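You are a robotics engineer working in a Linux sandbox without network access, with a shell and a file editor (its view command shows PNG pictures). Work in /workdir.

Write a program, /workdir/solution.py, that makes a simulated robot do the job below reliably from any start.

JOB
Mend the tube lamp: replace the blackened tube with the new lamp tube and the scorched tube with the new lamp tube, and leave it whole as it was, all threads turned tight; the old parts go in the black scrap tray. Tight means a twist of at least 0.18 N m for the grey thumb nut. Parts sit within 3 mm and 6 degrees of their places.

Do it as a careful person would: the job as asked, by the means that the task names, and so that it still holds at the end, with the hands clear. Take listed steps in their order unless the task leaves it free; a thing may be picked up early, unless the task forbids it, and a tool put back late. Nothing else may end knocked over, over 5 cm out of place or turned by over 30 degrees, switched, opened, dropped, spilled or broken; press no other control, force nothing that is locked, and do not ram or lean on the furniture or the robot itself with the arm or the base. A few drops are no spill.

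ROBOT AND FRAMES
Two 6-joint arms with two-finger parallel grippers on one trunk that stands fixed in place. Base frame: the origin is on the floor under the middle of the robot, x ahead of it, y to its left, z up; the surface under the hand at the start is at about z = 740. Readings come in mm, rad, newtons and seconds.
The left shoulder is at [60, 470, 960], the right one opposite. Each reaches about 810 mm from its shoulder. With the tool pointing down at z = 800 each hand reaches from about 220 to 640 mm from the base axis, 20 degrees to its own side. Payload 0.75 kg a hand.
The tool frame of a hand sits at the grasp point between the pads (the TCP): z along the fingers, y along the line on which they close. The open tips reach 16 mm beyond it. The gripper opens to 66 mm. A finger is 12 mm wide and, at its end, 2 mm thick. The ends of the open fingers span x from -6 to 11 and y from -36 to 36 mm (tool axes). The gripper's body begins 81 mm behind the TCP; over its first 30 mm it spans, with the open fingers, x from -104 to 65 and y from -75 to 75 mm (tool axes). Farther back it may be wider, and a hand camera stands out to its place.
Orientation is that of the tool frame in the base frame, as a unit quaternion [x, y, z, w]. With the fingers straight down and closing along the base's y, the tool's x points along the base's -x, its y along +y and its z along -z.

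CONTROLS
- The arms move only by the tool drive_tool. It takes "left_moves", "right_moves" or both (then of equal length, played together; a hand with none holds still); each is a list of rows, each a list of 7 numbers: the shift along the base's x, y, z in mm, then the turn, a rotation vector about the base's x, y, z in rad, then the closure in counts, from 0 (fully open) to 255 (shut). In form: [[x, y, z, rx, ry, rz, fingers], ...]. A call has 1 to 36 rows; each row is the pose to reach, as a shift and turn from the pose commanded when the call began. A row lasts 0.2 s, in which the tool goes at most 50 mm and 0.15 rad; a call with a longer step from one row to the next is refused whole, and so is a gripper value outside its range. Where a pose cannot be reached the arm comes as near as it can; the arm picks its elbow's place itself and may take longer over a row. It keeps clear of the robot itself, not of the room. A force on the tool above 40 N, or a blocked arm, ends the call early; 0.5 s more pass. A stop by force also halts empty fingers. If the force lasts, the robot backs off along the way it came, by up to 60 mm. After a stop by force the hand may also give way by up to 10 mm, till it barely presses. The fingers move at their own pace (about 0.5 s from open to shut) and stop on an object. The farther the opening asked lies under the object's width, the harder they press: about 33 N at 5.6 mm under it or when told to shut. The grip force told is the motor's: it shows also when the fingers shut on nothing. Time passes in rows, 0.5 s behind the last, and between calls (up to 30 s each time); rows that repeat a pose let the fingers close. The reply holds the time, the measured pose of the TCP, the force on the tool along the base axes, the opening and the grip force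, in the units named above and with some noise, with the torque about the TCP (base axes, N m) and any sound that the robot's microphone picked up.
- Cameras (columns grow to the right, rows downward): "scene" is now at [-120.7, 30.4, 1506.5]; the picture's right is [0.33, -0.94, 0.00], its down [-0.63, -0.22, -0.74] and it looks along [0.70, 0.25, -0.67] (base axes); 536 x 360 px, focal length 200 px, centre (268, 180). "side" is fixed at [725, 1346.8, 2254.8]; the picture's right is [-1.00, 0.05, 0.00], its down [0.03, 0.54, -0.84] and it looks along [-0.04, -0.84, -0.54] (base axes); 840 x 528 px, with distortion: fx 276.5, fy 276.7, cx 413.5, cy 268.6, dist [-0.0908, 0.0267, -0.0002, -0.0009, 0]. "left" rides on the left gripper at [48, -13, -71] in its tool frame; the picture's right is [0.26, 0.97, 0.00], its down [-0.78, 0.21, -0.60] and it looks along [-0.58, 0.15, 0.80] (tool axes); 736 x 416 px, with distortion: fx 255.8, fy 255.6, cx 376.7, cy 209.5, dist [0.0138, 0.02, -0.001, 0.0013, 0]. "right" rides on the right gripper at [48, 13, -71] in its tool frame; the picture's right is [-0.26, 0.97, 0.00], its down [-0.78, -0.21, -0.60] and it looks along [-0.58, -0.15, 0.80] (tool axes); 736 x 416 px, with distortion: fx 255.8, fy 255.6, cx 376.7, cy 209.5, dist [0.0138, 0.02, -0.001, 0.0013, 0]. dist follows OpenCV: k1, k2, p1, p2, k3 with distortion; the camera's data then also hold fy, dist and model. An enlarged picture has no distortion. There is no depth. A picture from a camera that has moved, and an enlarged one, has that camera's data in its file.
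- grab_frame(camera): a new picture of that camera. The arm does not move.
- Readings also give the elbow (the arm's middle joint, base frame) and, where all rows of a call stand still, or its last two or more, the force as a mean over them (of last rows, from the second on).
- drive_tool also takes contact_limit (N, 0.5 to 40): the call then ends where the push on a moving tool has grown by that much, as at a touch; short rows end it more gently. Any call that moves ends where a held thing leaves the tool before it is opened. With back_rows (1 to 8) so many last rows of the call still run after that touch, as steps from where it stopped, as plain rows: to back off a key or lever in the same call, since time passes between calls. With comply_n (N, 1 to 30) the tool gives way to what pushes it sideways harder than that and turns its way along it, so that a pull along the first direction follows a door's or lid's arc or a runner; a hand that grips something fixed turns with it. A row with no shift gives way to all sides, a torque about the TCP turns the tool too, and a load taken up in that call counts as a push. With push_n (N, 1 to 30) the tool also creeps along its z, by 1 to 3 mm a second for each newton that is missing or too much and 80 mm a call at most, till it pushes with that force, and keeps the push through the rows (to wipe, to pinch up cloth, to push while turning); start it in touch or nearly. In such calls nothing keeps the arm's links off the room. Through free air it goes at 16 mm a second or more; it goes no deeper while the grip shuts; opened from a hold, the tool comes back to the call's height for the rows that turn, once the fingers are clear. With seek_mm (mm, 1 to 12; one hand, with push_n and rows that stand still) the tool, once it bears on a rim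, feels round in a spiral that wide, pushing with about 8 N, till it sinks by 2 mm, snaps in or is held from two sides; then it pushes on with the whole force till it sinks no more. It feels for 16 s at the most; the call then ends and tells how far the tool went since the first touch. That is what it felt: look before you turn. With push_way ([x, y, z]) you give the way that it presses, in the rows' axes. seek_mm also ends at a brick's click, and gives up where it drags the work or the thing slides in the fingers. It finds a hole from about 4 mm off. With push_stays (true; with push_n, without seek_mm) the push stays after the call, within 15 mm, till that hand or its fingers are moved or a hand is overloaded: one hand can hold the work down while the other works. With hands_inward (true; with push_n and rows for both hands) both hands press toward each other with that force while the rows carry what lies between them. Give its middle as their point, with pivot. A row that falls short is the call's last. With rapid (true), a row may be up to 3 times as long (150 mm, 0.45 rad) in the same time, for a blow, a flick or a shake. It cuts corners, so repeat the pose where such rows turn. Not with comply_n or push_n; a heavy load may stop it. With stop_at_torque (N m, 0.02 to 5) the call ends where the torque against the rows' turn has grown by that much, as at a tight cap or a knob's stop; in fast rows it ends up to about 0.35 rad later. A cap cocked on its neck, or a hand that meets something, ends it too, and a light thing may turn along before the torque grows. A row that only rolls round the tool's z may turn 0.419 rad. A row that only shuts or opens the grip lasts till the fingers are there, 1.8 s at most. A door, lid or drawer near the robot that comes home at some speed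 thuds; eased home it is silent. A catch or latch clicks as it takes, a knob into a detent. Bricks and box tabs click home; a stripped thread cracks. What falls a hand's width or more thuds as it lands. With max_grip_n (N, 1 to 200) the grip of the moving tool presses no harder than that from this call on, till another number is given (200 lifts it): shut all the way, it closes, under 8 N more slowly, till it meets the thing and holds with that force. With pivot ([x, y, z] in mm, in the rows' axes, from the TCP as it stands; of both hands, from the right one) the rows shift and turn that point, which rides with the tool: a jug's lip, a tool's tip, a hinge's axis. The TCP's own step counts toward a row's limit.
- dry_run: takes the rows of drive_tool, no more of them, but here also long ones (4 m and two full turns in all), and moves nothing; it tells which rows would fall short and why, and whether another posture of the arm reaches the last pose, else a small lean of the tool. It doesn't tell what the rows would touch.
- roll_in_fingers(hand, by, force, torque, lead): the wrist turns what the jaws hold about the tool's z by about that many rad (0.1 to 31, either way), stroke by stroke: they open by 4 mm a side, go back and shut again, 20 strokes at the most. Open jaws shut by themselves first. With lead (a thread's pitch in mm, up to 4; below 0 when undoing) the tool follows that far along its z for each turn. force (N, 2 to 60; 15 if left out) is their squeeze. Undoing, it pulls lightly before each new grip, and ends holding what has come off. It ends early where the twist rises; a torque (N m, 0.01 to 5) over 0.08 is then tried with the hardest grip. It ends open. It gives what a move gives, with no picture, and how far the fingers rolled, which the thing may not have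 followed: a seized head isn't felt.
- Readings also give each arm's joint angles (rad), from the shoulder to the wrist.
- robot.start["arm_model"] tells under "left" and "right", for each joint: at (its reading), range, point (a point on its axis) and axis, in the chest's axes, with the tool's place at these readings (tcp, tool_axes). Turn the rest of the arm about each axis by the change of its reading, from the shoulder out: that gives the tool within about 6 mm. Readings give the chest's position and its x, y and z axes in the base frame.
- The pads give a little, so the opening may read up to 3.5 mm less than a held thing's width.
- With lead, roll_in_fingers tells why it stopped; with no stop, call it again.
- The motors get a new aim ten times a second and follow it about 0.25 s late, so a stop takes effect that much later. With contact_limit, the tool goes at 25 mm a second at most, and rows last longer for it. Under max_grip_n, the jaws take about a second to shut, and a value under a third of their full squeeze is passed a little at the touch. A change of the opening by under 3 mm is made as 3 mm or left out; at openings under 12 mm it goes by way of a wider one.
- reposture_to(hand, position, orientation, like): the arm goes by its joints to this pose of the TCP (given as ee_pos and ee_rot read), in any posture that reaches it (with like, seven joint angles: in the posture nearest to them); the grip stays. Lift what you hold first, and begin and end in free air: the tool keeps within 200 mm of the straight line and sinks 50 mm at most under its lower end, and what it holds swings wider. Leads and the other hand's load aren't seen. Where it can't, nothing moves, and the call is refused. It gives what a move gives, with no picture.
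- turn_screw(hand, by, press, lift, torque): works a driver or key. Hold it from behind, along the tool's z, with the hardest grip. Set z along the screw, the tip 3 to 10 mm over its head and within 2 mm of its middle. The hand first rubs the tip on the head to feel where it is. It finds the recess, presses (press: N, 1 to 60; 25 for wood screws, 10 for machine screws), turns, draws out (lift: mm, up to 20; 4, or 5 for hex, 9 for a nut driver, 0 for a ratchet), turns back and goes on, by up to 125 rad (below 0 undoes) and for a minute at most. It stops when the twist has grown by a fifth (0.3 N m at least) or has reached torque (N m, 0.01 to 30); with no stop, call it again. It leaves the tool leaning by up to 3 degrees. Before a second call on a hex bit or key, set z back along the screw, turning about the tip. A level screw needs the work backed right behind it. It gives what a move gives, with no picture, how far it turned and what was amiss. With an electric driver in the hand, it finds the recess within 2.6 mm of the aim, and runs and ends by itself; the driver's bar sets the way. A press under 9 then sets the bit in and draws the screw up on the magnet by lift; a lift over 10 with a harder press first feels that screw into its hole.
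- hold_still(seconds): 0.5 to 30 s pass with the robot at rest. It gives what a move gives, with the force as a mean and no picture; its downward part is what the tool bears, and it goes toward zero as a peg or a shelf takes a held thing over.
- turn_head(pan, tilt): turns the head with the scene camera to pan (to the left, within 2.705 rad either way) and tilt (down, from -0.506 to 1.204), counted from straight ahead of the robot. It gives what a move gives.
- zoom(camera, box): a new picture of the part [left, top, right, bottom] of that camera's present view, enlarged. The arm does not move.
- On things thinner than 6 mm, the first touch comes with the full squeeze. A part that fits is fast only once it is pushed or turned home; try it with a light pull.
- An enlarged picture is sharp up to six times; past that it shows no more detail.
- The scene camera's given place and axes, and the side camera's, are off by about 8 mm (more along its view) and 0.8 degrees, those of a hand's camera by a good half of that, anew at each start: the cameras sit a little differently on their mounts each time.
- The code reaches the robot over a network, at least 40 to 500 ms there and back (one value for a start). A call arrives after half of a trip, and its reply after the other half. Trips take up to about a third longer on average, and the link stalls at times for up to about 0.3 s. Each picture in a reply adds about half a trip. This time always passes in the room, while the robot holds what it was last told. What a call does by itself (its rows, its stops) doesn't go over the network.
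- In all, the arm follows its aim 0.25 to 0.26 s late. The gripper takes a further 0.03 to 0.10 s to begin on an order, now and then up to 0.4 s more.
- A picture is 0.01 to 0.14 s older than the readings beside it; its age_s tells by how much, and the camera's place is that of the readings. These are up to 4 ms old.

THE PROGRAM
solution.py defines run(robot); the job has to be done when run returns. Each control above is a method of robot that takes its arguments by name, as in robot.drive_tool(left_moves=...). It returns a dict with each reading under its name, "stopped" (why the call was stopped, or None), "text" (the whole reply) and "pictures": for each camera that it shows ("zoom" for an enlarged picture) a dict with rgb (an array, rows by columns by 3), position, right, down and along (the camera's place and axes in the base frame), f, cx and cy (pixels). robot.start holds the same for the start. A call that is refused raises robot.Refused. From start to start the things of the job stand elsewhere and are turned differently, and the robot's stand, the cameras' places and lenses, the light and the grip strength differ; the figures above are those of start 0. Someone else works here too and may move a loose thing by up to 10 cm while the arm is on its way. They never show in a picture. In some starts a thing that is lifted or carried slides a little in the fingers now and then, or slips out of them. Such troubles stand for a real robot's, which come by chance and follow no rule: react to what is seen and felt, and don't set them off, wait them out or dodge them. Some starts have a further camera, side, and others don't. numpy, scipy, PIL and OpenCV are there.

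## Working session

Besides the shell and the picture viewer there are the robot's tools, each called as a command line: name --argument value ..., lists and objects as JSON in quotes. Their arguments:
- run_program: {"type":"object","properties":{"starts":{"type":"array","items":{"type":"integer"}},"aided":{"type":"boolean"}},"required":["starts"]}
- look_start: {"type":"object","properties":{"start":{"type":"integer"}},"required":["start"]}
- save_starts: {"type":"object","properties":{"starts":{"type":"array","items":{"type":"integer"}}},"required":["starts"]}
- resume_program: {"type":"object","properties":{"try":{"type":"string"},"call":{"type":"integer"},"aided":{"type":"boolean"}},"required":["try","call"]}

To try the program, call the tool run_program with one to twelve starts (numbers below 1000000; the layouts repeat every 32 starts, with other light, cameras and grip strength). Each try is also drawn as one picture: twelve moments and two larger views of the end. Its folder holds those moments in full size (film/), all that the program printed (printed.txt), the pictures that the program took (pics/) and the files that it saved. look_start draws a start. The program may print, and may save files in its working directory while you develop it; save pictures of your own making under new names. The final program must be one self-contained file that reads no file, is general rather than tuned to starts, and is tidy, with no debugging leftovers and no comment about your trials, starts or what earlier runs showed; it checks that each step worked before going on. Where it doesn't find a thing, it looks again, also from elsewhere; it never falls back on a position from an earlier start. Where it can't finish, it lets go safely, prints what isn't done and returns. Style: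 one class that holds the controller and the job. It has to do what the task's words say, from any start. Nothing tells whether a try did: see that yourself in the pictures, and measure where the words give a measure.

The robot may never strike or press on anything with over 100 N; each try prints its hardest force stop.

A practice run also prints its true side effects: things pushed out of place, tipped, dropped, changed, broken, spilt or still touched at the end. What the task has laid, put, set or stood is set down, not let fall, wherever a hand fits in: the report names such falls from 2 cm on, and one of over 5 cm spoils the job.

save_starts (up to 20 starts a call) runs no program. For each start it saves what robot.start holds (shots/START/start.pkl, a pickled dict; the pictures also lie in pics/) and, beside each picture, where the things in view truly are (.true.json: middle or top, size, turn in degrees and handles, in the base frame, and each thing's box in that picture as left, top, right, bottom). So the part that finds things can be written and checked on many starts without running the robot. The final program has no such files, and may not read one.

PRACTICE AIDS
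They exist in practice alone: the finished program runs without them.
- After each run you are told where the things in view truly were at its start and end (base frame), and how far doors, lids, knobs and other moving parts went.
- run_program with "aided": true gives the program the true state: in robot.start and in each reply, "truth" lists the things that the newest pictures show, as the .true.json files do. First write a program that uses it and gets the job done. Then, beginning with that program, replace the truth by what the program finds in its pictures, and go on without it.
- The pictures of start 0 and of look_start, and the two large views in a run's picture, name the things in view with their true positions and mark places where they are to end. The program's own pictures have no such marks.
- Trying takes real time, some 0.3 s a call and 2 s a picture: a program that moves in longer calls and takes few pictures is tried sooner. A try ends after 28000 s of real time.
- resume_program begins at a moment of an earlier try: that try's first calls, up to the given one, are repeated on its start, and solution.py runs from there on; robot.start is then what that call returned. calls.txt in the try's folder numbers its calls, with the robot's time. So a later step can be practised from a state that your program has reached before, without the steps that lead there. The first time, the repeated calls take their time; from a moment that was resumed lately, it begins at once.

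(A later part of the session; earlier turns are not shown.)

```bash
cd /workdir && cat src/d_ctl.py
```

```text
# ---------------------------------------------------------------- the controller and the job

CAMERA = {"left": ([48.4, -12.8, -71], [0.259, 0.966, 0], [-0.579, 0.155, 0.8]),
          "right": ([48.4, 12.8, -71], [-0.259, 0.966, 0], [-0.579, -0.155, 0.8])}
FREE = (10, 10, 10, 3, 3, 3)
STANDING = (6, 6, 2.5, 0.5, 0.5, 2)
OPEN = 66.0


class Mender:
    def __init__(self, robot):
        self.robot = robot
        self.reading = robot.start
        self.left, self.right = self.make_arm("left", -1), self.make_arm("right", 1)
        self.arms = [self.left, self.right]

    def make_arm(self, name, sign):
        arm = Record(name=name, sign=sign, shoulder=np.array([60.0, -470.0 * sign, 960.0]), opening=OPEN,
                     offsets=np.zeros(6), way=np.zeros(6), give=np.zeros(6), bias=np.zeros((2, 6)))
        picture = self.robot.start["pictures"].get(name) or self.robot.grab_frame(camera=name)["pictures"][name]
        arm.picture = {**picture, "rgb": np.zeros_like(picture["rgb"])}
        camera = shift(*picture["position"])
        camera[:3, :3] = Rotation.from_matrix(np.c_[picture["right"], picture["down"], picture["along"]]).as_matrix()
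        arm.camera = inverse(self.read_pose(arm)) @ camera
        arm.command = self.joints(arm)
        return arm

    # ---- readings

    def call(self, control, **arguments):
        self.reading = getattr(self.robot, control)(**arguments)
        return self.reading

    def read_pose(self, arm):
        pose = shift(*self.reading[arm.name + "_ee_pos"])
        pose[:3, :3] = Rotation.from_quat(self.reading[arm.name + "_ee_rot"]).as_matrix()
        return pose

    def joints(self, arm):
        """The joints' readings, made finer with the TCP's."""
        q = np.array(self.reading[arm.name + "_joint angles"])[JOINTS]
        slope = jacobian(arm, q)[:3]
        rest = self.reading[arm.name + "_ee_pos"] - forward(arm, q)[:3, 3]
        return q + slope.T @ np.linalg.solve(slope @ slope.T + 4e4 * np.eye(3), rest)

    def width(self, arm):
        return self.reading[arm.name + "_gripper_width"]

    def tool(self, arm):
        """The tool's true pose, as far as the joints' offsets are known."""
        return forward(arm, self.joints(arm) + arm.offsets)

    def margin(self, arm, pose):
        """How far, in rad, the nearest joint stays from its limit at a pose, or at each of a stack."""
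        q = solve(arm, pose) - arm.offsets
        return np.minimum(q - JOINT_LOW, JOINT_HIGH - q).min(-1)

    # ---- motion

    def lag(self, arm, q, way):
        """How far each joint comes to rest from its command after moving the given way."""
        load = gravity(q)
        sag = [0.0005, 0.001, 0.007, 0, 0.0005, 0] + load * [0, 0.048, 0, 0, 0.015, 0]
        friction = [0.0025, 0.002, 0.004, 0.0025, 0.004, 0.0035] + abs(load) * [0, 0.03, 0.011, 0, 0, 0]
        return sag - way * friction + np.where(way > 0, arm.bias[1], arm.bias[0])

    def commands(self, arm, path, force=(0, 0, 0)):
        """Joint commands that lead the joints along a path in spite of sag and friction, and end with a push."""
        anchor = self.joints(arm)
        lag = anchor - arm.command + arm.give
        give = jacobian(arm, path[-1])[:3].T @ force / 1000 / STIFFNESS
        arm.driven = np.zeros(6, bool)
        result = []
        for q, share in zip(path, ease(len(path))):
            moved = abs(q - anchor) > 0.0012
            arm.way = np.where(moved, np.sign(q - anchor), arm.way)
            arm.driven |= moved
            lag = np.where(moved, self.lag(arm, q, arm.way), lag)
            anchor = np.where(moved, q, anchor)
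            result.append(q - lag + arm.give + share * (give - arm.give))
        arm.give = give
        return result

    def send(self, arm, commands, openings=None, **options):
        openings = [arm.opening] * len(commands) if openings is None else openings
        rows = []
        last = arm.command
        for q, opening in zip(commands, openings):
            step = difference(forward(arm, q), forward(arm, last))
            parts = int(max(norm(step[:3]) / 45, norm(step[3:]) / (0.42 if options.get("rapid") else 0.14))) + 1
            rows += [(last + (q - last) * (k + 1) / parts, opening) for k in range(parts)]
            last = q
        for first in range(0, len(rows), 36):
            origin, moves, spin = forward(arm, arm.command), [], np.zeros(3)
            for q, opening in rows[first:first + 36]:
                step = difference(forward(arm, q), origin)
                if norm(step[3:]) > 1 and step[3:] @ spin < 0:
                    step[3:] -= 2 * np.pi * unit(step[3:])
                spin = step[3:]
                moves.append([*map(float, step), float(np.clip(255 * (1 - opening / OPEN), 0, 255))])
            reply = self.call("drive_tool", **{arm.name + "_moves": moves}, **options)
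            arm.command, arm.opening = q, opening
            if reply["stopped"]:
                print("STOP", reply["stopped"])
                arm.command = self.joints(arm) - self.lag(arm, self.joints(arm), arm.way)
                return False
        return True

    def route(self, arm, start, goal, speed, spin):
        """Joint angles along a straight line, with the wrist turning the way that its limits allow."""
        q0, q1 = start + arm.offsets, solve(arm, goal)
        origin = forward(arm, q0)[:3, 3]
        count = int(np.ceil(5 * max(norm(goal[:3, 3] - origin) / speed, abs(q1 - q0)[[0, 3, 5]].max() / spin,
                                    norm(difference(goal, forward(arm, q0))[3:]) / spin))) + 2
        path = []
        for share in ease(count):
            pose = forward(arm, q0 + share * (q1 - q0))
            pose[:3, 3] = origin + share * (goal[:3, 3] - origin)
            path.append(solve(arm, pose) - arm.offsets)
        return path

    def move(self, arm, *goals, speed=140, spin=0.45, free=True, force=(0, 0, 0), **options):
        path = [self.joints(arm)]
        for goal in goals:
            path += self.route(arm, path[-1], goal, speed, spin)
        done = self.send(arm, self.commands(arm, path[1:], force), **options)
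        self.note(arm, path[-1], free)
        if done and free:
            error = np.clip(self.joints(arm) - path[-1], -0.012, 0.012)
            for k, way in enumerate(SIDES):
                arm.bias[k] += 0.15 * error * (arm.driven & (arm.way == way))
        return done

    def note(self, *a):
        pass

    def settle(self, arm, goal, within=0.8, tries=4):
        for _ in range(tries):
            error = difference(goal, self.tool(arm))
            if norm(error[:3]) < within and norm(error[3:]) < 0.012:
                break
            self.move(arm, goal, speed=30)

    def jump(self, arm, goal):
        """Go by the joints through free air; this also makes the command known."""
        q = solve(arm, goal) - arm.offsets
        command = self.commands(arm, [q])[0]
        pose = forward(arm, command)
        self.call("reposture_to", hand=arm.name, position=pose[:3, 3].tolist(),
                  orientation=Rotation.from_matrix(pose[:3, :3]).as_quat().tolist(),
                  like=np.insert(command, 2, 0).tolist())
        arm.command = command
        self.note(arm, q, "jump")

    def grip(self, arm, opening, force=None):
        options = {} if force is None else {"max_grip_n": force}
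        self.send(arm, [arm.command] * 2, [opening] * 2, **options)
        return self.width(arm)

    def park(self, arm):
        self.jump(arm, hand([290, -560 * arm.sign, 1060], 0))

    # ---- seeing

    def look(self, arm, box=None, masked=True):
        if box is None:
            picture = self.robot.grab_frame(camera=arm.name)["pictures"][arm.name]
        else:
            picture = self.robot.zoom(camera=arm.name, box=box)["pictures"]["zoom"]
        tool = self.tool(arm)
        view = make_view(picture, tool @ arm.camera)
        view.arm, view.q, view.tool, view.picture, view.width = arm, self.joints(arm), tool, picture, self.width(arm)
        if masked:
            self.mask_fingers(view)
        return view

    def mask_fingers(self, view):
        for hull in finger_hulls(view.width):
            block(view, apply(view.tool, hull))

    def look_at(self, arm, points):
        """An enlarged picture round the points."""
        view = make_view(arm.picture, self.tool(arm) @ arm.camera)
        spots = pixels(view, points)
        half = min(max(((spots.max(0) - spots.min(0)) / view.size).max(), 0.2), 1) * view.size / 2
        middle = np.clip((spots.max(0) + spots.min(0)) / 2, half, view.size - half)
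        return self.look(arm, [int(round(v)) for v in (*(middle - half), *(middle + half))])

    def calibrate_camera(self, arm, views):
        """Find how the camera sits on the hand from the edges of the open fingers."""
        shape = finger_model(views[0].width)
        for view in views:
            view.pose = arm.camera
        starts = [locate(view, shape, np.eye(4), (4, 4, 4, 0.6, 0.6, 0.6), 25).pose for view in views[:3]]
        fit = max((track(views, shape, start, (4, 4, 4, 0.5, 0.5, 0.5), (6, 4, 3)) for start in starts),
                  key=lambda f: f.score)
        arm.camera = inverse(fit.pose) @ arm.camera
        print(arm.name, "camera", arm.camera[:3, 3], fit.share)
        for view in views:
            view.pose = view.tool @ arm.camera
            self.mask_fingers(view)

    def calibrate_joints(self, fixes):
        """Fit the joints' offsets and the lamp's place to sightings of the lamp."""
        def residuals(x):
            lamp, offsets = on_table(*x[12:]), {"left": x[:6], "right": x[6:12]}
            rows = [x[:12] / 0.06]
            for arm, q, relative in fixes:
                error = difference(lamp @ shift(z=FLANGE), forward(arm, q + offsets[arm.name]) @ relative @ shift(z=FLANGE))
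                rows.append(np.r_[error[:3] / 1.5, error[3:] / 0.005])
            return np.concatenate(rows)
        start = np.r_[self.left.offsets, self.right.offsets, self.lamp[:2, 3], yaw_of(self.lamp)]
        x = least_squares(residuals, least_squares(residuals, start, loss="soft_l1").x, loss="cauchy", f_scale=2).x
        self.left.offsets, self.right.offsets, self.lamp = x[:6], x[6:12], on_table(*x[12:])
        return residuals(x)[12:].reshape(-1, 6)

    def viewpoints(self, arm, target, count, distances, floor):
        """Well spread tool poses from which the camera sees a point from above, clear of the fingers."""
        random = np.random.default_rng(0)
        sight = unit(np.array([-0.3, -0.13 * arm.sign, 0.93]))
        across = unit(np.cross(target - arm.shoulder, Z))
        poses = []
        for lean in (20, 35, 50, 65):
            for _ in range(600):
                pose = (turn(across, random.uniform(-10, lean)) @ turn(np.cross(across, Z), random.uniform(-15, 15))
                        @ hand([0, 0, 0], random.uniform(-160, 160)))
                line_of_sight = pose[:3, :3] @ sight
                pose[:3, 3] = target - random.uniform(*distances) * line_of_sight - apply(pose, arm.camera[:3, 3])
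                if line_of_sight[2] < -0.55 and pose[2, 3] > floor and pose[0, 3] > 200 and self.margin(arm, pose) > 0.08:
                    poses.append(pose)
            if len(poses) > 80:
                break
        if not poses:
            return []
        angles = np.array([solve(arm, pose) for pose in poses]) * [2, 2, 1.5, 1, 1, 0.5]
        chosen = [int(np.linalg.norm(angles - angles.mean(0), axis=1).argmin())]
        while len(chosen) < min(count, len(poses)):
            chosen.append(int(np.linalg.norm(angles[:, None] - angles[chosen], axis=2).min(1).argmax()))
        return [poses[k] for k in sorted(chosen, key=lambda k: angles[k, 5])]

    def aimed(self, arm, target, distance):
        """A tool pose from which the camera sees a point between the fingers, from as high above as it can."""
        sight = unit(np.array([-0.36, -0.13 * arm.sign, 0.92]))
        outward = np.degrees(np.arctan2(*(target - arm.shoulder)[1::-1]))
        for lean in range(-20, 60, 5):
            pose = hand([0, 0, 0], outward, lean)
            pose[:3, 3] = target - apply(pose, arm.camera[:3, 3] + distance * sight)
            if self.margin(arm, pose) > 0.1:
                return pose
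        return None

    def overlook(self, arm, targets, distance, masked=True):
        views = []
        for target in targets:
            pose = self.aimed(arm, np.array([*target[:2], TABLE + 50]), distance)
            if pose is not None and pose[2, 3] > 980:
                self.jump(arm, pose)
                views.append(self.look(arm, masked=masked))
        self.park(arm)
        return views

    def survey(self):
        self.overview = []
        for arm in self.arms:
            self.park(arm)
        for arm, targets in ((self.left, [(420, 720), (600, 620), (420, 500), (600, 380), (430, 300), (440, 150), (430, 0)]),
                             (self.right, [(420, -450), (600, -300), (420, -200), (620, -60), (430, -40), (440, 120)])):
            views = self.overlook(arm, targets, 460, masked=False)
            self.calibrate_camera(arm, views)
            self.overview += views
        shape = closed_lamp()
        fits = []
        for view in self.overview[3:7] + self.overview[-4:]:
            for guess in search(view, shape, (280, -200), (620, 480), np.arange(-170, -9, 4.0), cell=4.0, count=2):
                fits.append((locate(view, shape, guess, (20, 20, 20, 4, 4, 4), 10, True), view))
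        fit, view = max(fits, key=lambda f: f[0].score)
        print([(round(f.score), round(float(f.share), 2)) for f, v in fits])
        self.lamp = on_table(*fit.pose[:2, 3], yaw_of(fit.pose))
        fixes = [(v.arm, v.q, inverse(v.tool) @ f.pose) for f, v in fits
                 if f.share > 0.7 and f.score > 0.5 * fit.score and norm(f.pose[:3, 3] - fit.pose[:3, 3]) < 120]
        for arm in self.arms:
            res = self.calibrate_joints(fixes)
            for pose in self.viewpoints(arm, apply(self.lamp, [0, 20, FLANGE]), 7, (170, 300), 930):
                self.jump(arm, pose)
                view = self.look(arm)
                self.overview.append(view)
                fit = locate(view, shape, self.lamp, (20, 20, 20, 4, 4, 4), 45, True)
                if fit.share > 0.65 and fit.support > 60:
                    fixes.append((arm, view.q, inverse(view.tool) @ fit.pose))
                    res = self.calibrate_joints(fixes)
                self.debug("cal", view, shape, fit)
            self.park(arm)
        print(np.degrees(self.left.offsets), np.degrees(self.right.offsets), self.lamp[:2, 3], yaw_of(self.lamp), len(fixes), np.median(abs(res), 0) * 1.48)
        for view in self.overview:
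            view.tool = forward(view.arm, view.q + view.arm.offsets)
            view.pose = view.tool @ view.arm.camera

    def debug(self, *a):
        pass
```

```bash
cd /workdir && cat src/e_job.py dev/devlib.py dev/x7.py off.py rep.py truth.py t6.py
```

```text
    # ---- nuts

    def fix_lamp(self, arm, shape):
        view = self.look(arm)
        fit = locate(view, shape, on_table(*self.lamp[:2, 3], yaw_of(self.lamp)), STANDING, 20)
        self.debug("lamp", view, shape, fit)
        if fit.share > 0.55:
            self.lamp = fit.pose
        return view

    def stud(self, side):
        """A frame on the hood's flange round a stud, with the base's headings."""
        return self.lamp @ shift(side * STUD_X, 0, FLANGE) @ turn(Z, -yaw_of(self.lamp))

    def plan_strokes(self, side):
        """The arm and the lean that give the longest stroke round a stud."""
        plans = []
        stud = self.stud(side)
        for arm in self.arms:
            outward = stud[:3, 3] - arm.shoulder
            headings = np.degrees(np.arctan2(outward[1], outward[0])) + np.arange(-180, 181, 3.0)
            for lean in (0, 10, 17, 24, 30, 36):
                poses = np.array([stud @ pinch([0, 0, 3], heading, lean) for heading in headings])
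                bad = np.minimum(self.margin(arm, poses), self.margin(arm, shift(z=25) @ poses)) < 0.04
                bad[[0, -1]] = True
                if not bad[60]:
                    first, last = np.flatnonzero(bad[:60])[-1] + 1, np.flatnonzero(bad[60:])[0] + 59
                    worth = headings[last] - headings[first] - 2 * lean - norm(outward) / 50
                    plans.append(Record(arm=arm, side=side, lean=lean, first=headings[first], last=headings[last],
                                        middle=headings[60], worth=worth))
        return max(plans, key=lambda plan: plan.worth)

    def nut_grip(self, plan, heading, height):
        return self.stud(plan.side) @ pinch([0, 0, height + 3], heading, plan.lean)

    def stroke(self, plan, start, end, height, rise=0.0):
        """Joint angles that carry the fingers round the stud."""
        step = 22.0 if plan.lean == 0 else 7.0
        count = int(abs(end - start) / step) + 3
        shares = np.cumsum(np.minimum(np.minimum(np.arange(1, count + 1), np.arange(count, 0, -1)), 2.5))
        return [solve(plan.arm, self.nut_grip(plan, start + s * (end - start), height + s * rise)) - plan.arm.offsets
                for s in shares / shares[-1]]

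    def play(self, arm, *parts, **options):
        """One call made of joint paths and of openings for the fingers."""
        path, openings, opening = [self.joints(arm)], [], arm.opening
        for part in parts:
            if np.isscalar(part):
                part, opening = path[-1:] * 2, part
            elif isinstance(part, np.ndarray):
                part = self.route(arm, path[-1], part, 40, 0.45)
            path += part
            openings += [opening] * len(part)
        done = self.send(arm, self.commands(arm, path[1:]), openings, **options)
        self.note(arm, path[-1], False)
        return done

    def undo_nut(self, side):
        plan = self.plan_strokes(side)
        arm, shape, turns = plan.arm, closed_lamp(), 0.0
        print("nut", side, arm.name, plan.lean, plan.first, plan.last)
        span = (plan.last - plan.first) / 360
        self.move(arm, self.nut_grip(plan, plan.middle, 20) @ shift(z=-70))
        self.fix_lamp(arm, shape)
        self.play(arm, 44.0, self.nut_grip(plan, plan.middle, 3))
        self.fix_lamp(arm, shape)
        self.play(arm, self.stroke(plan, plan.middle, plan.first, 2), rapid=True)
        while turns < 12:
            view = self.fix_lamp(arm, shape)
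            nut = track([view], nut_model(), self.stud(side) @ shift(z=turns), (2, 2, 1, 0.1, 0.1, 0.1))
            print("   nut off stud", (inverse(self.stud(side)) @ nut.pose)[:3, 3], nut.share)
            self.settle(arm, self.nut_grip(plan, plan.first, turns), 1.2)
            self.play(arm, 0.0, self.stroke(plan, plan.first, plan.last, turns, span), rapid=True, max_grip_n=25)
            turns += span
            self.show(arm, f"turned {turns:.2f}", self.stud(side))
            if turns > 4:
                self.move(arm, self.nut_grip(plan, plan.last, turns + 6), speed=30, free=False)
                short = difference(self.nut_grip(plan, plan.last, turns + 6), self.tool(arm))[2]
                self.show(arm, f"pulled, short {short:.1f}", self.stud(side))
                if short < 2.5:
                    break
            self.play(arm, self.nut_grip(plan, plan.last, turns), 44.0,
                      self.stroke(plan, plan.last, plan.first, turns), rapid=True)
        self.move(arm, self.nut_grip(plan, plan.last, 25), speed=40)
        self.play(arm, self.stroke(plan, plan.last, plan.middle, 25))
        self.look(arm)
        return plan

    # ---- parking

    def map_table(self):
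        votes, looks = np.sum([bare_table([v for v in self.overview if v.arm is arm], self.lamp)[:2] for arm in self.arms], 0)
        bare = ((votes > 0) & (votes >= 0.4 * looks)).astype(np.uint8)
        local = apply(inverse(self.lamp), MAP_POINTS)[..., :2]
        outside = np.maximum(np.array(LAMP_BOX[0][:2]) - local, local - LAMP_BOX[1][:2]).max(2)
        bare[(looks == 0) & (outside < 70)] = 1
        bare = cv2.morphologyEx(cv2.morphologyEx(bare, cv2.MORPH_CLOSE, np.ones((3, 3))), cv2.MORPH_OPEN, np.ones((7, 7)))
        labels = cv2.connectedComponents(bare | (outside <= 0))[1]
        self.bare = (labels == np.median(labels[outside <= 0])) & (outside > 0)
        self.taken = []

    def room(self):
        """The distance of each of the map's cells from anything that isn't bare table."""
        bare = self.bare.astype(np.uint8)
        for pose, box in self.taken:
            cells = (apply(pose, corners(*box))[:, :2] - MAP_LOW) / MAP_CELL
            cv2.fillConvexPoly(bare, cv2.convexHull(cells.round().astype(np.int32)), 0)
        return cv2.distanceTransform(np.pad(bare, 1), cv2.DIST_L2, 5)[1:-1, 1:-1] * MAP_CELL

    def places(self, box, yaws):
        """Poses on the table for a thing with this box, and the room that each leaves round it."""
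        room, poses, rooms = self.room(), [], []
        reach = int(np.linalg.norm(corners(*box)[:, :2], axis=1).max() / MAP_CELL) + 1
        for yaw in yaws:
            footprint = np.zeros((2 * reach + 1, 2 * reach + 1), np.uint8)
            cells = apply(turn(Z, yaw), corners(*box))[:, :2] / MAP_CELL + reach
            cv2.fillConvexPoly(footprint, cv2.convexHull(cells.round().astype(np.int32)), 1)
            least = cv2.erode(room, footprint, borderValue=0)[::2, ::2]
            stack = np.tile(turn(Z, yaw), ((least > 5).sum(), 1, 1))
            stack[:, :3, 3] = MAP_POINTS[::2, ::2][least > 5] - box[0][2] * Z
            poses.append(stack)
            rooms.append(least[least > 5])
        return np.concatenate(poses), np.concatenate(rooms)

    def set_down(self, arm, goal, level):
        """Carry what is held at a level, put it down at the goal and let go."""
        here = self.tool(arm)
        self.move(arm, shift(z=max(level - here[2, 3], 0)) @ here, shift(z=max(level - goal[2, 3], 0)) @ goal, shift(z=12) @ goal)
        self.move(arm, shift(z=-4) @ goal, speed=20, free=False)
        self.show(arm, "down", shift(*goal[:3, 3]))
        self.play(arm, shift(z=0.5) @ self.tool(arm), self.width(arm) + 16)
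        self.move(arm, shift(z=40) @ self.tool(arm), speed=60)

    def park_nut(self, plan):
        arm = plan.arm
        box = (-15, -15, 0), (15, 15, 14)
        poses, rooms = self.places(box, np.arange(-150, 151, 30))
        grip = pinch([0, 0, 3], 0, plan.lean)
        good = np.minimum(self.margin(arm, poses @ grip), self.margin(arm, shift(z=150) @ poses @ grip)) > 0.15
        lamp = np.linalg.norm(poses[:, :2, 3] - self.lamp[:2, 3], axis=1)
        worth = np.where(good, np.minimum(rooms, 25) + np.minimum(lamp, 420) / 10 - abs(solve(arm, poses @ grip)[:, 5]) - rooms / 10, -1e9)
        place = poses[worth.argmax()]
        self.set_down(arm, place @ grip, 900)
        self.taken.append((place, ((-30, -30, 0), (30, 30, 14))))
        print("nut parked", place[:3, 3])
        self.look(arm)
        self.move(arm, shift(z=130) @ self.tool(arm))
        self.park(arm)

    def park_plate(self, box, tip):
        plans = []
        poses, rooms = self.places(box, yaw_of(self.lamp) + np.arange(-180, 180, 10))
        for arm in self.arms:
            for heading in (0, 180):
                for lean in (0, 10, -10, 20, -20, 30):
                    grip = pinch([0, 0, tip], heading, lean)
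                    if min(self.margin(arm, shift(z=z) @ self.lamp @ grip) for z in (0, 70)) < 0.05:
                        continue
                    good = np.minimum(self.margin(arm, poses @ grip), self.margin(arm, shift(z=150) @ poses @ grip)) > 0.05
                    swing = abs(solve(arm, poses @ grip)[:, 5] - solve(arm, self.lamp @ grip)[5])
                    worth = np.where(good, np.minimum(rooms, 20) - abs(lean) / 3 - swing * 2 - rooms / 20, -1e9)
                    plans.append(Record(arm=arm, grip=grip, place=poses[worth.argmax()], worth=worth.max(), lean=lean))
        plan = max(plans, key=lambda p: p.worth)
        print("plate", plan.arm.name, plan.lean, plan.worth, plan.place[:3, 3], yaw_of(plan.place))
        return plan

    def take_hood(self):
        box = (-133, -85, 88.5), (133, 85, 134)
        plan = self.hood
        arm, shape = plan.arm, closed_lamp()
        self.move(arm, self.lamp @ plan.grip @ shift(z=-90))
        self.fix_lamp(arm, shape)
        self.play(arm, 44.0, shift(z=3) @ self.lamp @ plan.grip)
        self.fix_lamp(arm, shape)
        self.settle(arm, self.lamp @ plan.grip, 1.0)
        self.grip(arm, 0, 200)
        self.show(arm, "hood gripped", self.lamp)
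        self.look(arm)
        for z in (10, 25, 60):
            self.move(arm, self.lamp @ shift(z=z) @ plan.grip, speed=30, free=False)
            self.show(arm, f"hood up {z}", self.lamp)
            self.look(arm)
        self.set_down(arm, plan.place @ plan.grip, 930)
        self.move(arm, shift(z=130) @ self.tool(arm))
        self.park(arm)

# ---- dev only
import pickle, time
np.set_printoptions(precision=2, suppress=True, linewidth=170)
def draw(view, items, sc=1):
    im = cv2.resize(cv2.cvtColor(view.picture['rgb'], cv2.COLOR_RGB2BGR), None, fx=sc, fy=sc, interpolation=cv2.INTER_CUBIC)
    for shape, pose in items:
        s = project(view, shape, pose)
        if not len(s.index): continue
        find_edges(view, s, 3); miss = abs(s.found - (s.spots * s.normal).sum(1)[:, None]); good = ((miss < 1.3) & (s.belief > 0)).any(1)
        for p, g, c in zip(s.spots, good, s.clear):
            if c: cv2.circle(im, tuple(np.int32(((p + .5) * sc - .5) * 16)), 13, (0, 170, 0) if g else (0, 0, 255), -1, cv2.LINE_AA, 4)
    return im
class Dev(Mender):
    def __init__(s, robot):
        s.truth = None
        if hasattr(robot, 'grab_frame'):
            class Tap:
                start = robot.start
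                Refused = robot.Refused
                def __getattr__(t, name):
                    def f(**k):
                        r = getattr(robot, name)(**k)
                        if r.get('truth'): s.truth = r['truth']
                        return r
                    return f
            robot_ = Tap()
        else: robot_ = robot
        s.moves = []; s.views = []; s.ncall = 0; s.tag = ''; s.truth = robot.start.get('truth')
        super().__init__(robot_)
    def call(s, c, **k):
        s.ncall += 1
        r = super().call(c, **k)
        return r
    def look(s, arm, box=None, masked=True):
        s.ncall += 1
        v = super().look(arm, box, masked)
        v.n = s.ncall
        s.views.append(dict(n=s.ncall, tag=s.tag, arm=arm.name, q=v.q, offsets=arm.offsets.copy(), camera=arm.camera.copy(), width=v.width, picture=v.picture, box=box, lamp=getattr(s, 'lamp', None), items=[]))
        return v
    def note(s, arm, goal, free):
        r = s.reading
        s.moves.append(dict(n=s.ncall, arm=arm.name, q=s.joints(arm), goal=goal, cmd=arm.command.copy(), way=arm.way.copy(), driven=arm.driven.copy(), free=free, F=r[arm.name + '_wrist_force'], T=r[arm.name + '_torque'], tag=s.tag, bias=arm.bias.copy()))
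    def debug(s, tag, view, shape, fit):
        print(f'  [{view.n}] {tag} share {fit.share:.2f} sup {fit.support:.0f} at', fit.pose[:3, 3], np.degrees(rotvec(inverse(levelled(fit.pose)) @ fit.pose))[:2], f'{yaw_of(fit.pose):.1f}')
        for d in s.views:
            if d['n'] == view.n: d['items'].append((tag, inverse(view.pose) @ fit.pose))
        cv2.imwrite(f'd{view.n:04d}_{tag}.jpg', draw(view, [(shape, fit.pose)]))
    def show(s, arm, tag='', frame=np.eye(4)):
        r = s.reading; T = inverse(frame) @ s.tool(arm); h = arm.name
        print(f"[{s.ncall}] {tag} t={r['time_s']:.0f} p={T[:3,3]} z={T[:3,2]} F={r[h+'_wrist_force']} T={r[h+'_torque']} w={r[h+'_gripper_width']} f={r[h+'_finger_force']}")
    def checkpoint(s, name):
        st = {k: v for k, v in s.__dict__.items() if k not in ('robot', 'reading', 'views', 'moves', 'overview', 'truth')}
        pickle.dump(st, open(f'state_{name}.pkl', 'wb')); print('CHECKPOINT', name, s.ncall, s.reading['time_s'])
    def tour(s, arm, target, n, dist, floor, tag, zoom=0):
        s.tag = tag
        for pose in s.viewpoints(arm, target, n, dist, floor):
            s.jump(arm, pose); s.look(arm)
            if zoom: s.look_at(arm, target + corners((-zoom, -zoom, 0), (zoom, zoom, 0)))
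        s.tag = ''
    def restore(s):
        import base64, zlib
        old = s.arms
        s.__dict__.update(pickle.loads(zlib.decompress(base64.b64decode(STATE)))); s.overview = []
        for a, o in zip(s.arms, old): s.fresh(a, o)
    def fresh(s, a, o):
        for k, v in vars(o).items():
            if not hasattr(a, k): setattr(a, k, v)
    def true(s, *names):
        for t in s.truth or []:
            if t['name'] in names and 'centre' in t: print('  TRUE', t['name'], apply(inverse(s.lamp), t['centre']), t.get('size'), t.get('yaw'), t.get('tilt'), t.get('foot_top_z'))
    def dump(s):
        pickle.dump(dict(views=s.views, moves=s.moves), open('log.pkl', 'wb'))
def run(robot):
    m = Dev(robot); out = open('out.txt', 'w')
    import sys, contextlib
    try:
        with contextlib.redirect_stdout(out):
            m.survey(); m.checkpoint('survey')
    finally: m.dump(); out.close()
from lib import *
from sheet import sheet
import glob,json
def load(run,state=None):
    V=pickle.load(open(f'runs/{run}/log.pkl','rb'))['views']
    S=pickle.load(open(f'runs/{run}/state_{state}.pkl','rb')) if state else None
    out=[]
    for d in V:
        a=Record(name=d['arm'],sign=-1 if d['arm']=='left' else 1); a.shoulder=np.array([60,-470.*a.sign,960]); a.offsets=d['offsets']; a.camera=d['camera']
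        if S: a=S[d['arm']]
        tool=forward(a,d['q']+a.offsets); v=make_view(d['picture'],tool@a.camera); v.tool=tool; v.arm=a; v.picture=d['picture']; v.n=d['n']; v.tag=d['tag']; v.width=d['width']; v.box=d['box']; v.q=d['q']; v.lamp=d['lamp']
        v.items={k:v.pose@T for k,T in d['items']}
        for h in finger_hulls(d['width']): block(v,apply(tool,h))
        out.append(v)
    return out,S
def upright(M): return np.ascontiguousarray(M.swapaxes(0,1)[::-1,::-1])
def plan(view,frame,z,lo,hi,px=3,grid=10,axes=(0,1,2)):
    """view laid on plane axes[2]=z of frame, with grid labels"""
    a,b=np.meshgrid(np.arange(lo[0],hi[0],1/px),np.arange(hi[1],lo[1],-1/px)); Pn=np.zeros(a.shape+(3,)); Pn[...,axes[0]]=a;Pn[...,axes[1]]=b;Pn[...,axes[2]]=z
    im=cv2.remap(view.picture['rgb'][...,::-1].copy(),pixels(view,apply(frame,Pn)).astype(np.float32),None,cv2.INTER_CUBIC)
    for x in range(int(np.ceil(lo[0]/grid))*grid,int(hi[0]),grid):
        for y in range(int(np.ceil(lo[1]/grid))*grid,int(hi[1]),grid):
            p=(int(round((x-lo[0])*px)),int(round((hi[1]-y)*px))); big=x%(5*grid)==0 and y%(5*grid)==0
            cv2.circle(im,p,2 if big else 0,(255,0,0) if big else (0,0,255),-1)
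            if big: cv2.putText(im,f'{x},{y}',(p[0]+3,p[1]-3),0,.38,(255,0,0),1)
    return im
def bundle(Vs,Ts,builds,p,free,radii=(7,5,4,3,3),prior=3,doubt=(5,5,5,2,2,2)):
    p=dict(p); p0=dict(p); Ts=list(Ts)
    for r in radii:
        cache={}
        def get(b,k=None):
            if (b,k) not in cache: q=dict(p); q.update({k:p[k]+.05} if k else {}); cache[b,k]=b(p=q)
            return cache[b,k]
        Hs=np.eye(len(free))/prior**2; gs=np.array([(p0[k]-p[k])/prior**2 for k in free]); tot=cnt=0
        for j,v in enumerate(Vs):
            rr=int(round(r*max(1,(v.focal[0]/256)**.5))); M=get(builds[j])
            f=track([v],M,Ts[j],doubt,(rr,rr)); Ts[j]=f.pose
            if not f.used: continue
            s=f.used[0][1]; eye=apply(inverse(f.pose),v.pose[:3,3]); base=seen_from(M,eye)[0][s.index]
            Jt=np.array([((seen_from(get(builds[j],k),eye)[0][s.index]-base)/.05*s.rows[:,:3]).sum(1) if len(get(builds[j],k).points)==len(M.points) else 0*s.weight for k in free]).T
            k=s.match.argmax(1); e=s.miss[np.arange(len(k)),k]; w=s.match.max(1)/(1+(e/(rr*.4))**2)*s.weight; Jp=s.rows
            A=Jp.T@(Jp*w[:,None])+np.diag(1/np.r_[doubt[:3],np.radians(doubt[3:])]**2); B=Jp.T@(Jt*w[:,None])
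            Hs+=Jt.T@(Jt*w[:,None])-B.T@np.linalg.solve(A,B); gs+=Jt.T@(w*e)-B.T@np.linalg.solve(A,Jp.T@(w*e)); tot+=(w*e*e).sum(); cnt+=w.sum()
        for k,d in zip(free,np.linalg.solve(Hs,gs)): p[k]+=d
    sd=np.sqrt(np.diag(np.linalg.inv(Hs)))
    print(f'rms {np.sqrt(tot/cnt):.2f} n {cnt:.0f}',' '.join(f'{k}={p[k]:.1f}({s:.1f})' for k,s in zip(free,sd)))
    return p,Ts
def setp(p,keys):
    import re
    s=open('src/c_models.py').read(); i=s.index('P = dict('); j=s.index(')',i)
    body=s[i:j]
    for k in keys: body=re.sub(r'\b'+k+r'=[-\d.]+',f'{k}={round(float(p[k]),1)}',body)
    open('src/c_models.py','w').write(s[:i]+body+s[j:])
def rep(f,a,b,n=1):
    s=open(f).read(); assert s.count(a)>=1,('missing',a[:60]); assert n==0 or s.count(a)==n,('count',s.count(a),a[:60]); open(f,'w').write(s.replace(a,b))
def meth(f,name,new):
    """replace def name (method or function) by new text"""
    import re
    s=open(f).read(); m=re.search(r'^( *)def '+name+r'\(',s,re.M); assert m,name
    ind=len(m.group(1)); e=re.search(r'\n+(?= {0,%d}\S)|\Z'%ind,s[m.end():]); 
    open(f,'w').write(s[:m.start()]+new.strip('\n')+s[m.end()+e.start():]+('' if e.group(0) else '\n'))
import json,glob,pickle,numpy as np
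def things(s):
    th={}
    for f in glob.glob(f'shots/{s}/pics/*.true.json'):
        for t in json.load(open(f))['things']:
            if 'centre' in t and 'size' in t:
                th[(t['name'],tuple(t['centre']))]=t
    out={}
    for k,t in sorted(th.items()): out.setdefault(t['name'],[]).append(t)
    return out
if __name__=='__main__':
  SL=np.array([60,470]);SR=np.array([60,-470])
  for s in range(32):
    T=things(s);h=T['lamp hood'][0];c=np.array(h['centre'][:2]);a=np.radians(h['yaw'])
    X=np.array([np.cos(a),np.sin(a)]);Y=np.array([-X[1],X[0]])
    d=lambda p:f"{np.linalg.norm(p-SL):4.0f}/{np.linalg.norm(p-SR):4.0f}"
    print(f"{s:2d} yaw{h['yaw']:5.0f} nutL",d(c-122*X),'nutR',d(c+122*X),'hood',d(c),'sock',*[d(c+x*X+60*Y) for x in(-75,-25,25,75)],'scrap',d(np.array(T['black scrap tray'][0]['centre'][:2])) if 'black scrap tray' in T else None)
from off import *
from truth import things
def arms():
    return [Record(name=n,sign=s,shoulder=np.array([60,-470.*s,960]),offsets=np.zeros(6)) for n,s in (('left',-1),('right',1))]
def mg(a,p):
    q=solve(a,p); return np.minimum(q-JOINT_LOW,JOINT_HIGH-q).min(-1)
def lampof(s):
    h=things(s)['lamp hood'][0]; return on_table(*h['centre'][:2],h['yaw'])
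if __name__=='__main__':
  for s in range(32):
    L=lampof(s); out=f'{s:2d}'
    for x in (-75,-25,25,75):
        o=''
        for a in arms():
            ok=[l for l in (20,25,30,35,40,50) if min(mg(a,L@shift(z=z,y=y)@pinch([x,73,59],90,l)) for z,y in((0,8),(60,-18)))>0.05]
            o+=f' {a.name[0]}{ok[0] if ok else "--"}'
        out+=' |'+o
    out+='  hood'
    for a in arms():
        ok=[l for l in (0,10,20,30,40) for h in (0,180) if min(mg(a,L@shift(z=z)@pinch([0,0,119],h,l)) for z in(-30,60))>0.05]
        out+=f' {a.name[0]}{ok[0] if ok else "--"}'
    out+='  hold'
    for a in arms():
        sd=a.sign
        for p in ([sd*123,-60,88],[sd*123,50,88],[sd*115,105,108],[sd*40,105,108]):
            w=apply(L,p); az=np.degrees(np.arctan2(*(w-a.shoulder)[1::-1]))
            ok=[l for l in range(0,81,10) if mg(a,pinch(w,az,l))>0.02]
            out+=f' {ok[0] if ok else "--":>2}'
        out+=' /'
    print(out)
```

run_program --starts '[33,37,41,48,52,58,60,62,39,45]' --aided true

```text
start 33: the program ran to its end; ended at 93 s after 60 calls; force stops 0; side effects: none; picture: runs/025_start33/film.png
truly, at the start (base frame, mm): tube lamp middle [412.0, 66.0, 799.0], turned -87.0 degrees; lamp hood middle [379.0, 65.0, 851.0], turned -87.0 degrees; lamp tube middle [381.0, 483.0, 762.0], turned -99.0 degrees; lamp tube middle [372.0, 426.0, 762.0], turned -99.0 degrees; grey thumb nut middle [374.0, 187.0, 855.0], turned -87.0 degrees; grey thumb nut middle [385.0, -57.0, 855.0], turned -87.0 degrees; black scrap tray top [518.0, -381.0, 744.0], turned -114.0 degrees
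truly, at the end (base frame, mm): tube lamp middle [412.0, 66.0, 799.0], turned -87.0 degrees; lamp hood middle [379.0, 65.0, 851.0], turned -87.0 degrees; lamp tube middle [381.0, 483.0, 762.0], turned -99.0 degrees; lamp tube middle [400.0, 91.0, 806.0], turned -87.0 degrees; lamp tube middle [372.0, 426.0, 762.0], turned -99.0 degrees; grey thumb nut middle [374.0, 187.0, 855.0], turned -87.0 degrees; grey thumb nut middle [385.0, -57.0, 855.0], turned -87.0 degrees; blackened tube middle [397.0, 141.0, 806.0], turned -87.0 degrees; scorched tube middle [402.0, 41.0, 806.0], turned -87.0 degrees; black scrap tray top [518.0, -381.0, 744.0], turned -114.0 degrees; blue tube tray middle [380.0, 454.0, 752.0], turned -99.0 degrees; black scrap tray middle [518.0, -381.0, 755.0], turned -114.0 degrees

start 37: the program ran to its end; ended at 83 s after 60 calls; force stops 0; side effects: none; picture: runs/025_start37/film.png
truly, at the start (base frame, mm): tube lamp middle [446.0, 111.0, 799.0], turned -72.0 degrees; lamp hood middle [415.0, 101.0, 851.0], turned -72.0 degrees; lamp tube middle [471.0, 531.0, 762.0], turned -74.0 degrees; lamp tube middle [487.0, 476.0, 762.0], turned -74.0 degrees; grey thumb nut middle [376.0, 217.0, 855.0], turned -72.0 degrees; grey thumb nut middle [453.0, -15.0, 855.0], turned -72.0 degrees; black scrap tray top [527.0, -261.0, 744.0], turned -98.0 degrees; black scrap tray middle [527.0, -261.0, 755.0], turned -98.0 degrees
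truly, at the end (base frame, mm): tube lamp middle [446.0, 111.0, 799.0], turned -72.0 degrees; lamp hood middle [415.0, 101.0, 851.0], turned -72.0 degrees; lamp tube middle [471.0, 531.0, 762.0], turned -74.0 degrees; lamp tube middle [487.0, 476.0, 762.0], turned -74.0 degrees; grey thumb nut middle [376.0, 217.0, 855.0], turned -72.0 degrees; grey thumb nut middle [453.0, -15.0, 855.0], turned -72.0 degrees; black scrap tray top [527.0, -261.0, 744.0], turned -98.0 degrees; blue tube tray middle [482.0, 504.0, 752.0], turned -74.0 degrees

start 41: the program ran to its end; ended at 84 s after 60 calls; force stops 0; side effects: none; picture: runs/025_start41/film.png
truly, at the start (base frame, mm): tube lamp middle [520.0, 271.0, 799.0], turned -104.0 degrees; lamp hood middle [488.0, 279.0, 851.0], turned -104.0 degrees; lamp tube middle [476.0, 584.0, 762.0], turned -104.0 degrees; lamp tube middle [462.0, 528.0, 762.0], turned -104.0 degrees; grey thumb nut middle [518.0, 397.0, 855.0], turned -104.0 degrees; grey thumb nut middle [458.0, 161.0, 855.0], turned -104.0 degrees; black scrap tray top [575.0, -228.0, 744.0], turned -64.0 degrees; black scrap tray middle [575.0, -228.0, 755.0], turned -64.0 degrees; blue tube tray middle [472.0, 555.0, 752.0], turned -104.0 degrees
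truly, at the end (base frame, mm): tube lamp middle [520.0, 271.0, 799.0], turned -104.0 degrees; lamp hood middle [488.0, 279.0, 851.0], turned -104.0 degrees; lamp tube middle [476.0, 584.0, 762.0], turned -104.0 degrees; lamp tube middle [462.0, 528.0, 762.0], turned -104.0 degrees; grey thumb nut middle [518.0, 397.0, 855.0], turned -104.0 degrees; grey thumb nut middle [458.0, 161.0, 855.0], turned -104.0 degrees; black scrap tray top [575.0, -228.0, 744.0], turned -64.0 degrees; blue tube tray middle [472.0, 555.0, 752.0], turned -104.0 degrees

start 48: the program ran to its end; ended at 111 s after 60 calls; force stops 0; side effects: none; picture: runs/025_start48/film.png
truly, at the start (base frame, mm): tube lamp middle [432.0, 111.0, 799.0], turned -125.0 degrees; lamp hood middle [405.0, 130.0, 851.0], turned -125.0 degrees; lamp tube middle [452.0, 671.0, 762.0], turned -92.0 degrees; lamp tube middle [450.0, 613.0, 762.0], turned -92.0 degrees; grey thumb nut middle [475.0, 230.0, 855.0], turned -125.0 degrees; grey thumb nut middle [335.0, 30.0, 855.0], turned -125.0 degrees; black scrap tray top [417.0, -186.0, 744.0], turned -65.0 degrees; black scrap tray middle [417.0, -186.0, 755.0], turned -65.0 degrees
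truly, at the end (base frame, mm): tube lamp middle [432.0, 111.0, 799.0], turned -125.0 degrees; lamp hood middle [405.0, 130.0, 851.0], turned -125.0 degrees; lamp tube middle [452.0, 671.0, 762.0], turned -92.0 degrees; lamp tube middle [450.0, 613.0, 762.0], turned -92.0 degrees; grey thumb nut middle [475.0, 230.0, 855.0], turned -125.0 degrees; grey thumb nut middle [335.0, 30.0, 855.0], turned -125.0 degrees; black scrap tray top [417.0, -186.0, 744.0], turned -65.0 degrees; blue tube tray middle [455.0, 642.0, 752.0], turned -92.0 degrees

start 52: the program ran to its end; ended at 96 s after 60 calls; force stops 0; side effects: none; picture: runs/025_start52/film.png
truly, at the start (base frame, mm): tube lamp middle [439.0, 368.0, 799.0], turned -83.0 degrees; lamp hood middle [407.0, 364.0, 851.0], turned -83.0 degrees; lamp tube middle [438.0, 634.0, 762.0], turned -87.0 degrees; lamp tube middle [441.0, 576.0, 762.0], turned -87.0 degrees; grey thumb nut middle [393.0, 485.0, 855.0], turned -83.0 degrees; grey thumb nut middle [421.0, 243.0, 855.0], turned -83.0 degrees; black scrap tray top [448.0, -126.0, 744.0], turned -119.0 degrees; blue tube tray middle [443.0, 605.0, 752.0], turned -87.0 degrees
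truly, at the end (base frame, mm): tube lamp middle [439.0, 368.0, 799.0], turned -83.0 degrees; lamp hood middle [407.0, 364.0, 851.0], turned -83.0 degrees; lamp tube middle [438.0, 634.0, 762.0], turned -87.0 degrees; lamp tube middle [441.0, 576.0, 762.0], turned -87.0 degrees; grey thumb nut middle [393.0, 485.0, 855.0], turned -83.0 degrees; grey thumb nut middle [421.0, 243.0, 855.0], turned -83.0 degrees; black scrap tray top [448.0, -126.0, 744.0], turned -119.0 degrees; blue tube tray middle [443.0, 605.0, 752.0], turned -87.0 degrees

start 58: the program ran to its end; ended at 81 s after 60 calls; force stops 0; side effects: none; picture: runs/025_start58/film.png
truly, at the start (base frame, mm): tube lamp middle [468.0, 71.0, 799.0], turned -68.0 degrees; lamp hood middle [438.0, 59.0, 851.0], turned -68.0 degrees; lamp tube middle [501.0, 535.0, 762.0], turned -114.0 degrees; lamp tube middle [477.0, 482.0, 762.0], turned -114.0 degrees; grey thumb nut middle [392.0, 172.0, 855.0], turned -68.0 degrees; grey thumb nut middle [483.0, -55.0, 855.0], turned -68.0 degrees; black scrap tray top [414.0, -325.0, 744.0], turned -102.0 degrees; black scrap tray middle [414.0, -325.0, 755.0], turned -102.0 degrees
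truly, at the end (base frame, mm): tube lamp middle [468.0, 71.0, 799.0], turned -68.0 degrees; lamp hood middle [438.0, 59.0, 851.0], turned -68.0 degrees; lamp tube middle [501.0, 535.0, 762.0], turned -114.0 degrees; lamp tube middle [477.0, 482.0, 762.0], turned -114.0 degrees; grey thumb nut middle [392.0, 172.0, 855.0], turned -68.0 degrees; grey thumb nut middle [483.0, -55.0, 855.0], turned -68.0 degrees; black scrap tray top [414.0, -325.0, 744.0], turned -102.0 degrees; blue tube tray middle [492.0, 507.0, 752.0], turned -114.0 degrees; black scrap tray middle [414.0, -325.0, 755.0], turned -102.0 degrees

start 60: the program ran to its end; ended at 80 s after 60 calls; force stops 0; side effects: none; picture: runs/025_start60/film.png
truly, at the start (base frame, mm): tube lamp middle [458.0, 104.0, 799.0], turned -36.0 degrees; lamp hood middle [438.0, 77.0, 851.0], turned -36.0 degrees; lamp tube middle [458.0, 473.0, 762.0], turned -93.0 degrees; lamp tube middle [454.0, 415.0, 762.0], turned -93.0 degrees; grey thumb nut middle [339.0, 149.0, 855.0], turned -36.0 degrees; grey thumb nut middle [537.0, 6.0, 855.0], turned -36.0 degrees; blue tube tray middle [460.0, 444.0, 752.0], turned -93.0 degrees
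truly, at the end (base frame, mm): tube lamp middle [458.0, 104.0, 799.0], turned -36.0 degrees; lamp hood middle [438.0, 77.0, 851.0], turned -36.0 degrees; lamp tube middle [458.0, 473.0, 762.0], turned -93.0 degrees; lamp tube middle [454.0, 415.0, 762.0], turned -93.0 degrees; grey thumb nut middle [339.0, 149.0, 855.0], turned -36.0 degrees; black scrap tray top [500.0, -356.0, 744.0], turned -89.0 degrees; blue tube tray middle [460.0, 444.0, 752.0], turned -93.0 degrees; black scrap tray middle [500.0, -356.0, 755.0], turned -89.0 degrees

start 62: the program ran to its end; ended at 81 s after 60 calls; force stops 0; side effects: none; picture: runs/025_start62/film.png
truly, at the start (base frame, mm): tube lamp middle [478.0, 72.0, 799.0], turned -42.0 degrees; lamp hood middle [456.0, 47.0, 851.0], turned -42.0 degrees; lamp tube middle [483.0, 632.0, 762.0], turned -105.0 degrees; lamp tube middle [468.0, 575.0, 762.0], turned -105.0 degrees; grey thumb nut middle [366.0, 129.0, 855.0], turned -42.0 degrees; grey thumb nut middle [547.0, -34.0, 855.0], turned -42.0 degrees; black scrap tray top [484.0, -232.0, 744.0], turned -66.0 degrees; black scrap tray middle [484.0, -232.0, 755.0], turned -66.0 degrees
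truly, at the end (base frame, mm): tube lamp middle [478.0, 72.0, 799.0], turned -42.0 degrees; lamp hood middle [456.0, 47.0, 851.0], turned -42.0 degrees; lamp tube middle [483.0, 632.0, 762.0], turned -105.0 degrees; lamp tube middle [468.0, 575.0, 762.0], turned -105.0 degrees; grey thumb nut middle [366.0, 129.0, 855.0], turned -42.0 degrees; grey thumb nut middle [547.0, -34.0, 855.0], turned -42.0 degrees; black scrap tray top [484.0, -232.0, 744.0], turned -66.0 degrees; blue tube tray middle [479.0, 603.0, 752.0], turned -105.0 degrees

start 39: the program ran to its end; ended at 100 s after 60 calls; force stops 0; side effects: none; picture: runs/025_start39/film.png
truly, at the start (base frame, mm): tube lamp middle [462.0, -77.0, 799.0], turned -89.0 degrees; lamp hood middle [429.0, -78.0, 851.0], turned -89.0 degrees; lamp tube middle [468.0, 530.0, 762.0], turned -107.0 degrees; lamp tube middle [451.0, 475.0, 762.0], turned -107.0 degrees; grey thumb nut middle [427.0, 44.0, 855.0], turned -89.0 degrees; grey thumb nut middle [432.0, -200.0, 855.0], turned -89.0 degrees; black scrap tray top [525.0, -326.0, 744.0], turned -76.0 degrees; black scrap tray middle [525.0, -326.0, 755.0], turned -76.0 degrees
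truly, at the end (base frame, mm): tube lamp middle [462.0, -77.0, 799.0], turned -89.0 degrees; lamp hood middle [429.0, -78.0, 851.0], turned -89.0 degrees; lamp tube middle [468.0, 530.0, 762.0], turned -107.0 degrees; lamp tube middle [451.0, 475.0, 762.0], turned -107.0 degrees; grey thumb nut middle [427.0, 44.0, 855.0], turned -89.0 degrees; grey thumb nut middle [432.0, -200.0, 855.0], turned -89.0 degrees; black scrap tray top [525.0, -326.0, 744.0], turned -76.0 degrees; blue tube tray middle [463.0, 501.0, 752.0], turned -107.0 degrees

start 45: the program ran to its end; ended at 85 s after 60 calls; force stops 0; side effects: none; picture: runs/025_start45/film.png
truly, at the start (base frame, mm): tube lamp middle [420.0, 31.0, 799.0], turned -79.0 degrees; lamp hood middle [388.0, 25.0, 851.0], turned -79.0 degrees; lamp tube middle [443.0, 428.0, 762.0], turned -98.0 degrees; lamp tube middle [435.0, 370.0, 762.0], turned -98.0 degrees; grey thumb nut middle [365.0, 145.0, 855.0], turned -79.0 degrees; grey thumb nut middle [410.0, -95.0, 855.0], turned -79.0 degrees; black scrap tray top [437.0, -354.0, 744.0], turned -72.0 degrees; black scrap tray middle [437.0, -354.0, 755.0], turned -72.0 degrees; blue tube tray middle [443.0, 399.0, 752.0], turned -98.0 degrees; tube lamp leaflet middle [722.0, -116.0, 873.0], turned -95.0 degrees
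truly, at the end (base frame, mm): tube lamp middle [420.0, 31.0, 799.0], turned -79.0 degrees; lamp hood middle [388.0, 25.0, 851.0], turned -79.0 degrees; lamp tube middle [443.0, 428.0, 762.0], turned -98.0 degrees; lamp tube middle [435.0, 370.0, 762.0], turned -98.0 degrees; grey thumb nut middle [365.0, 145.0, 855.0], turned -79.0 degrees; grey thumb nut middle [410.0, -95.0, 855.0], turned -79.0 degrees; black scrap tray top [437.0, -354.0, 744.0], turned -72.0 degrees; blue tube tray middle [443.0, 399.0, 752.0], turned -98.0 degrees; black scrap tray middle [437.0, -354.0, 755.0], turned -72.0 degrees
```

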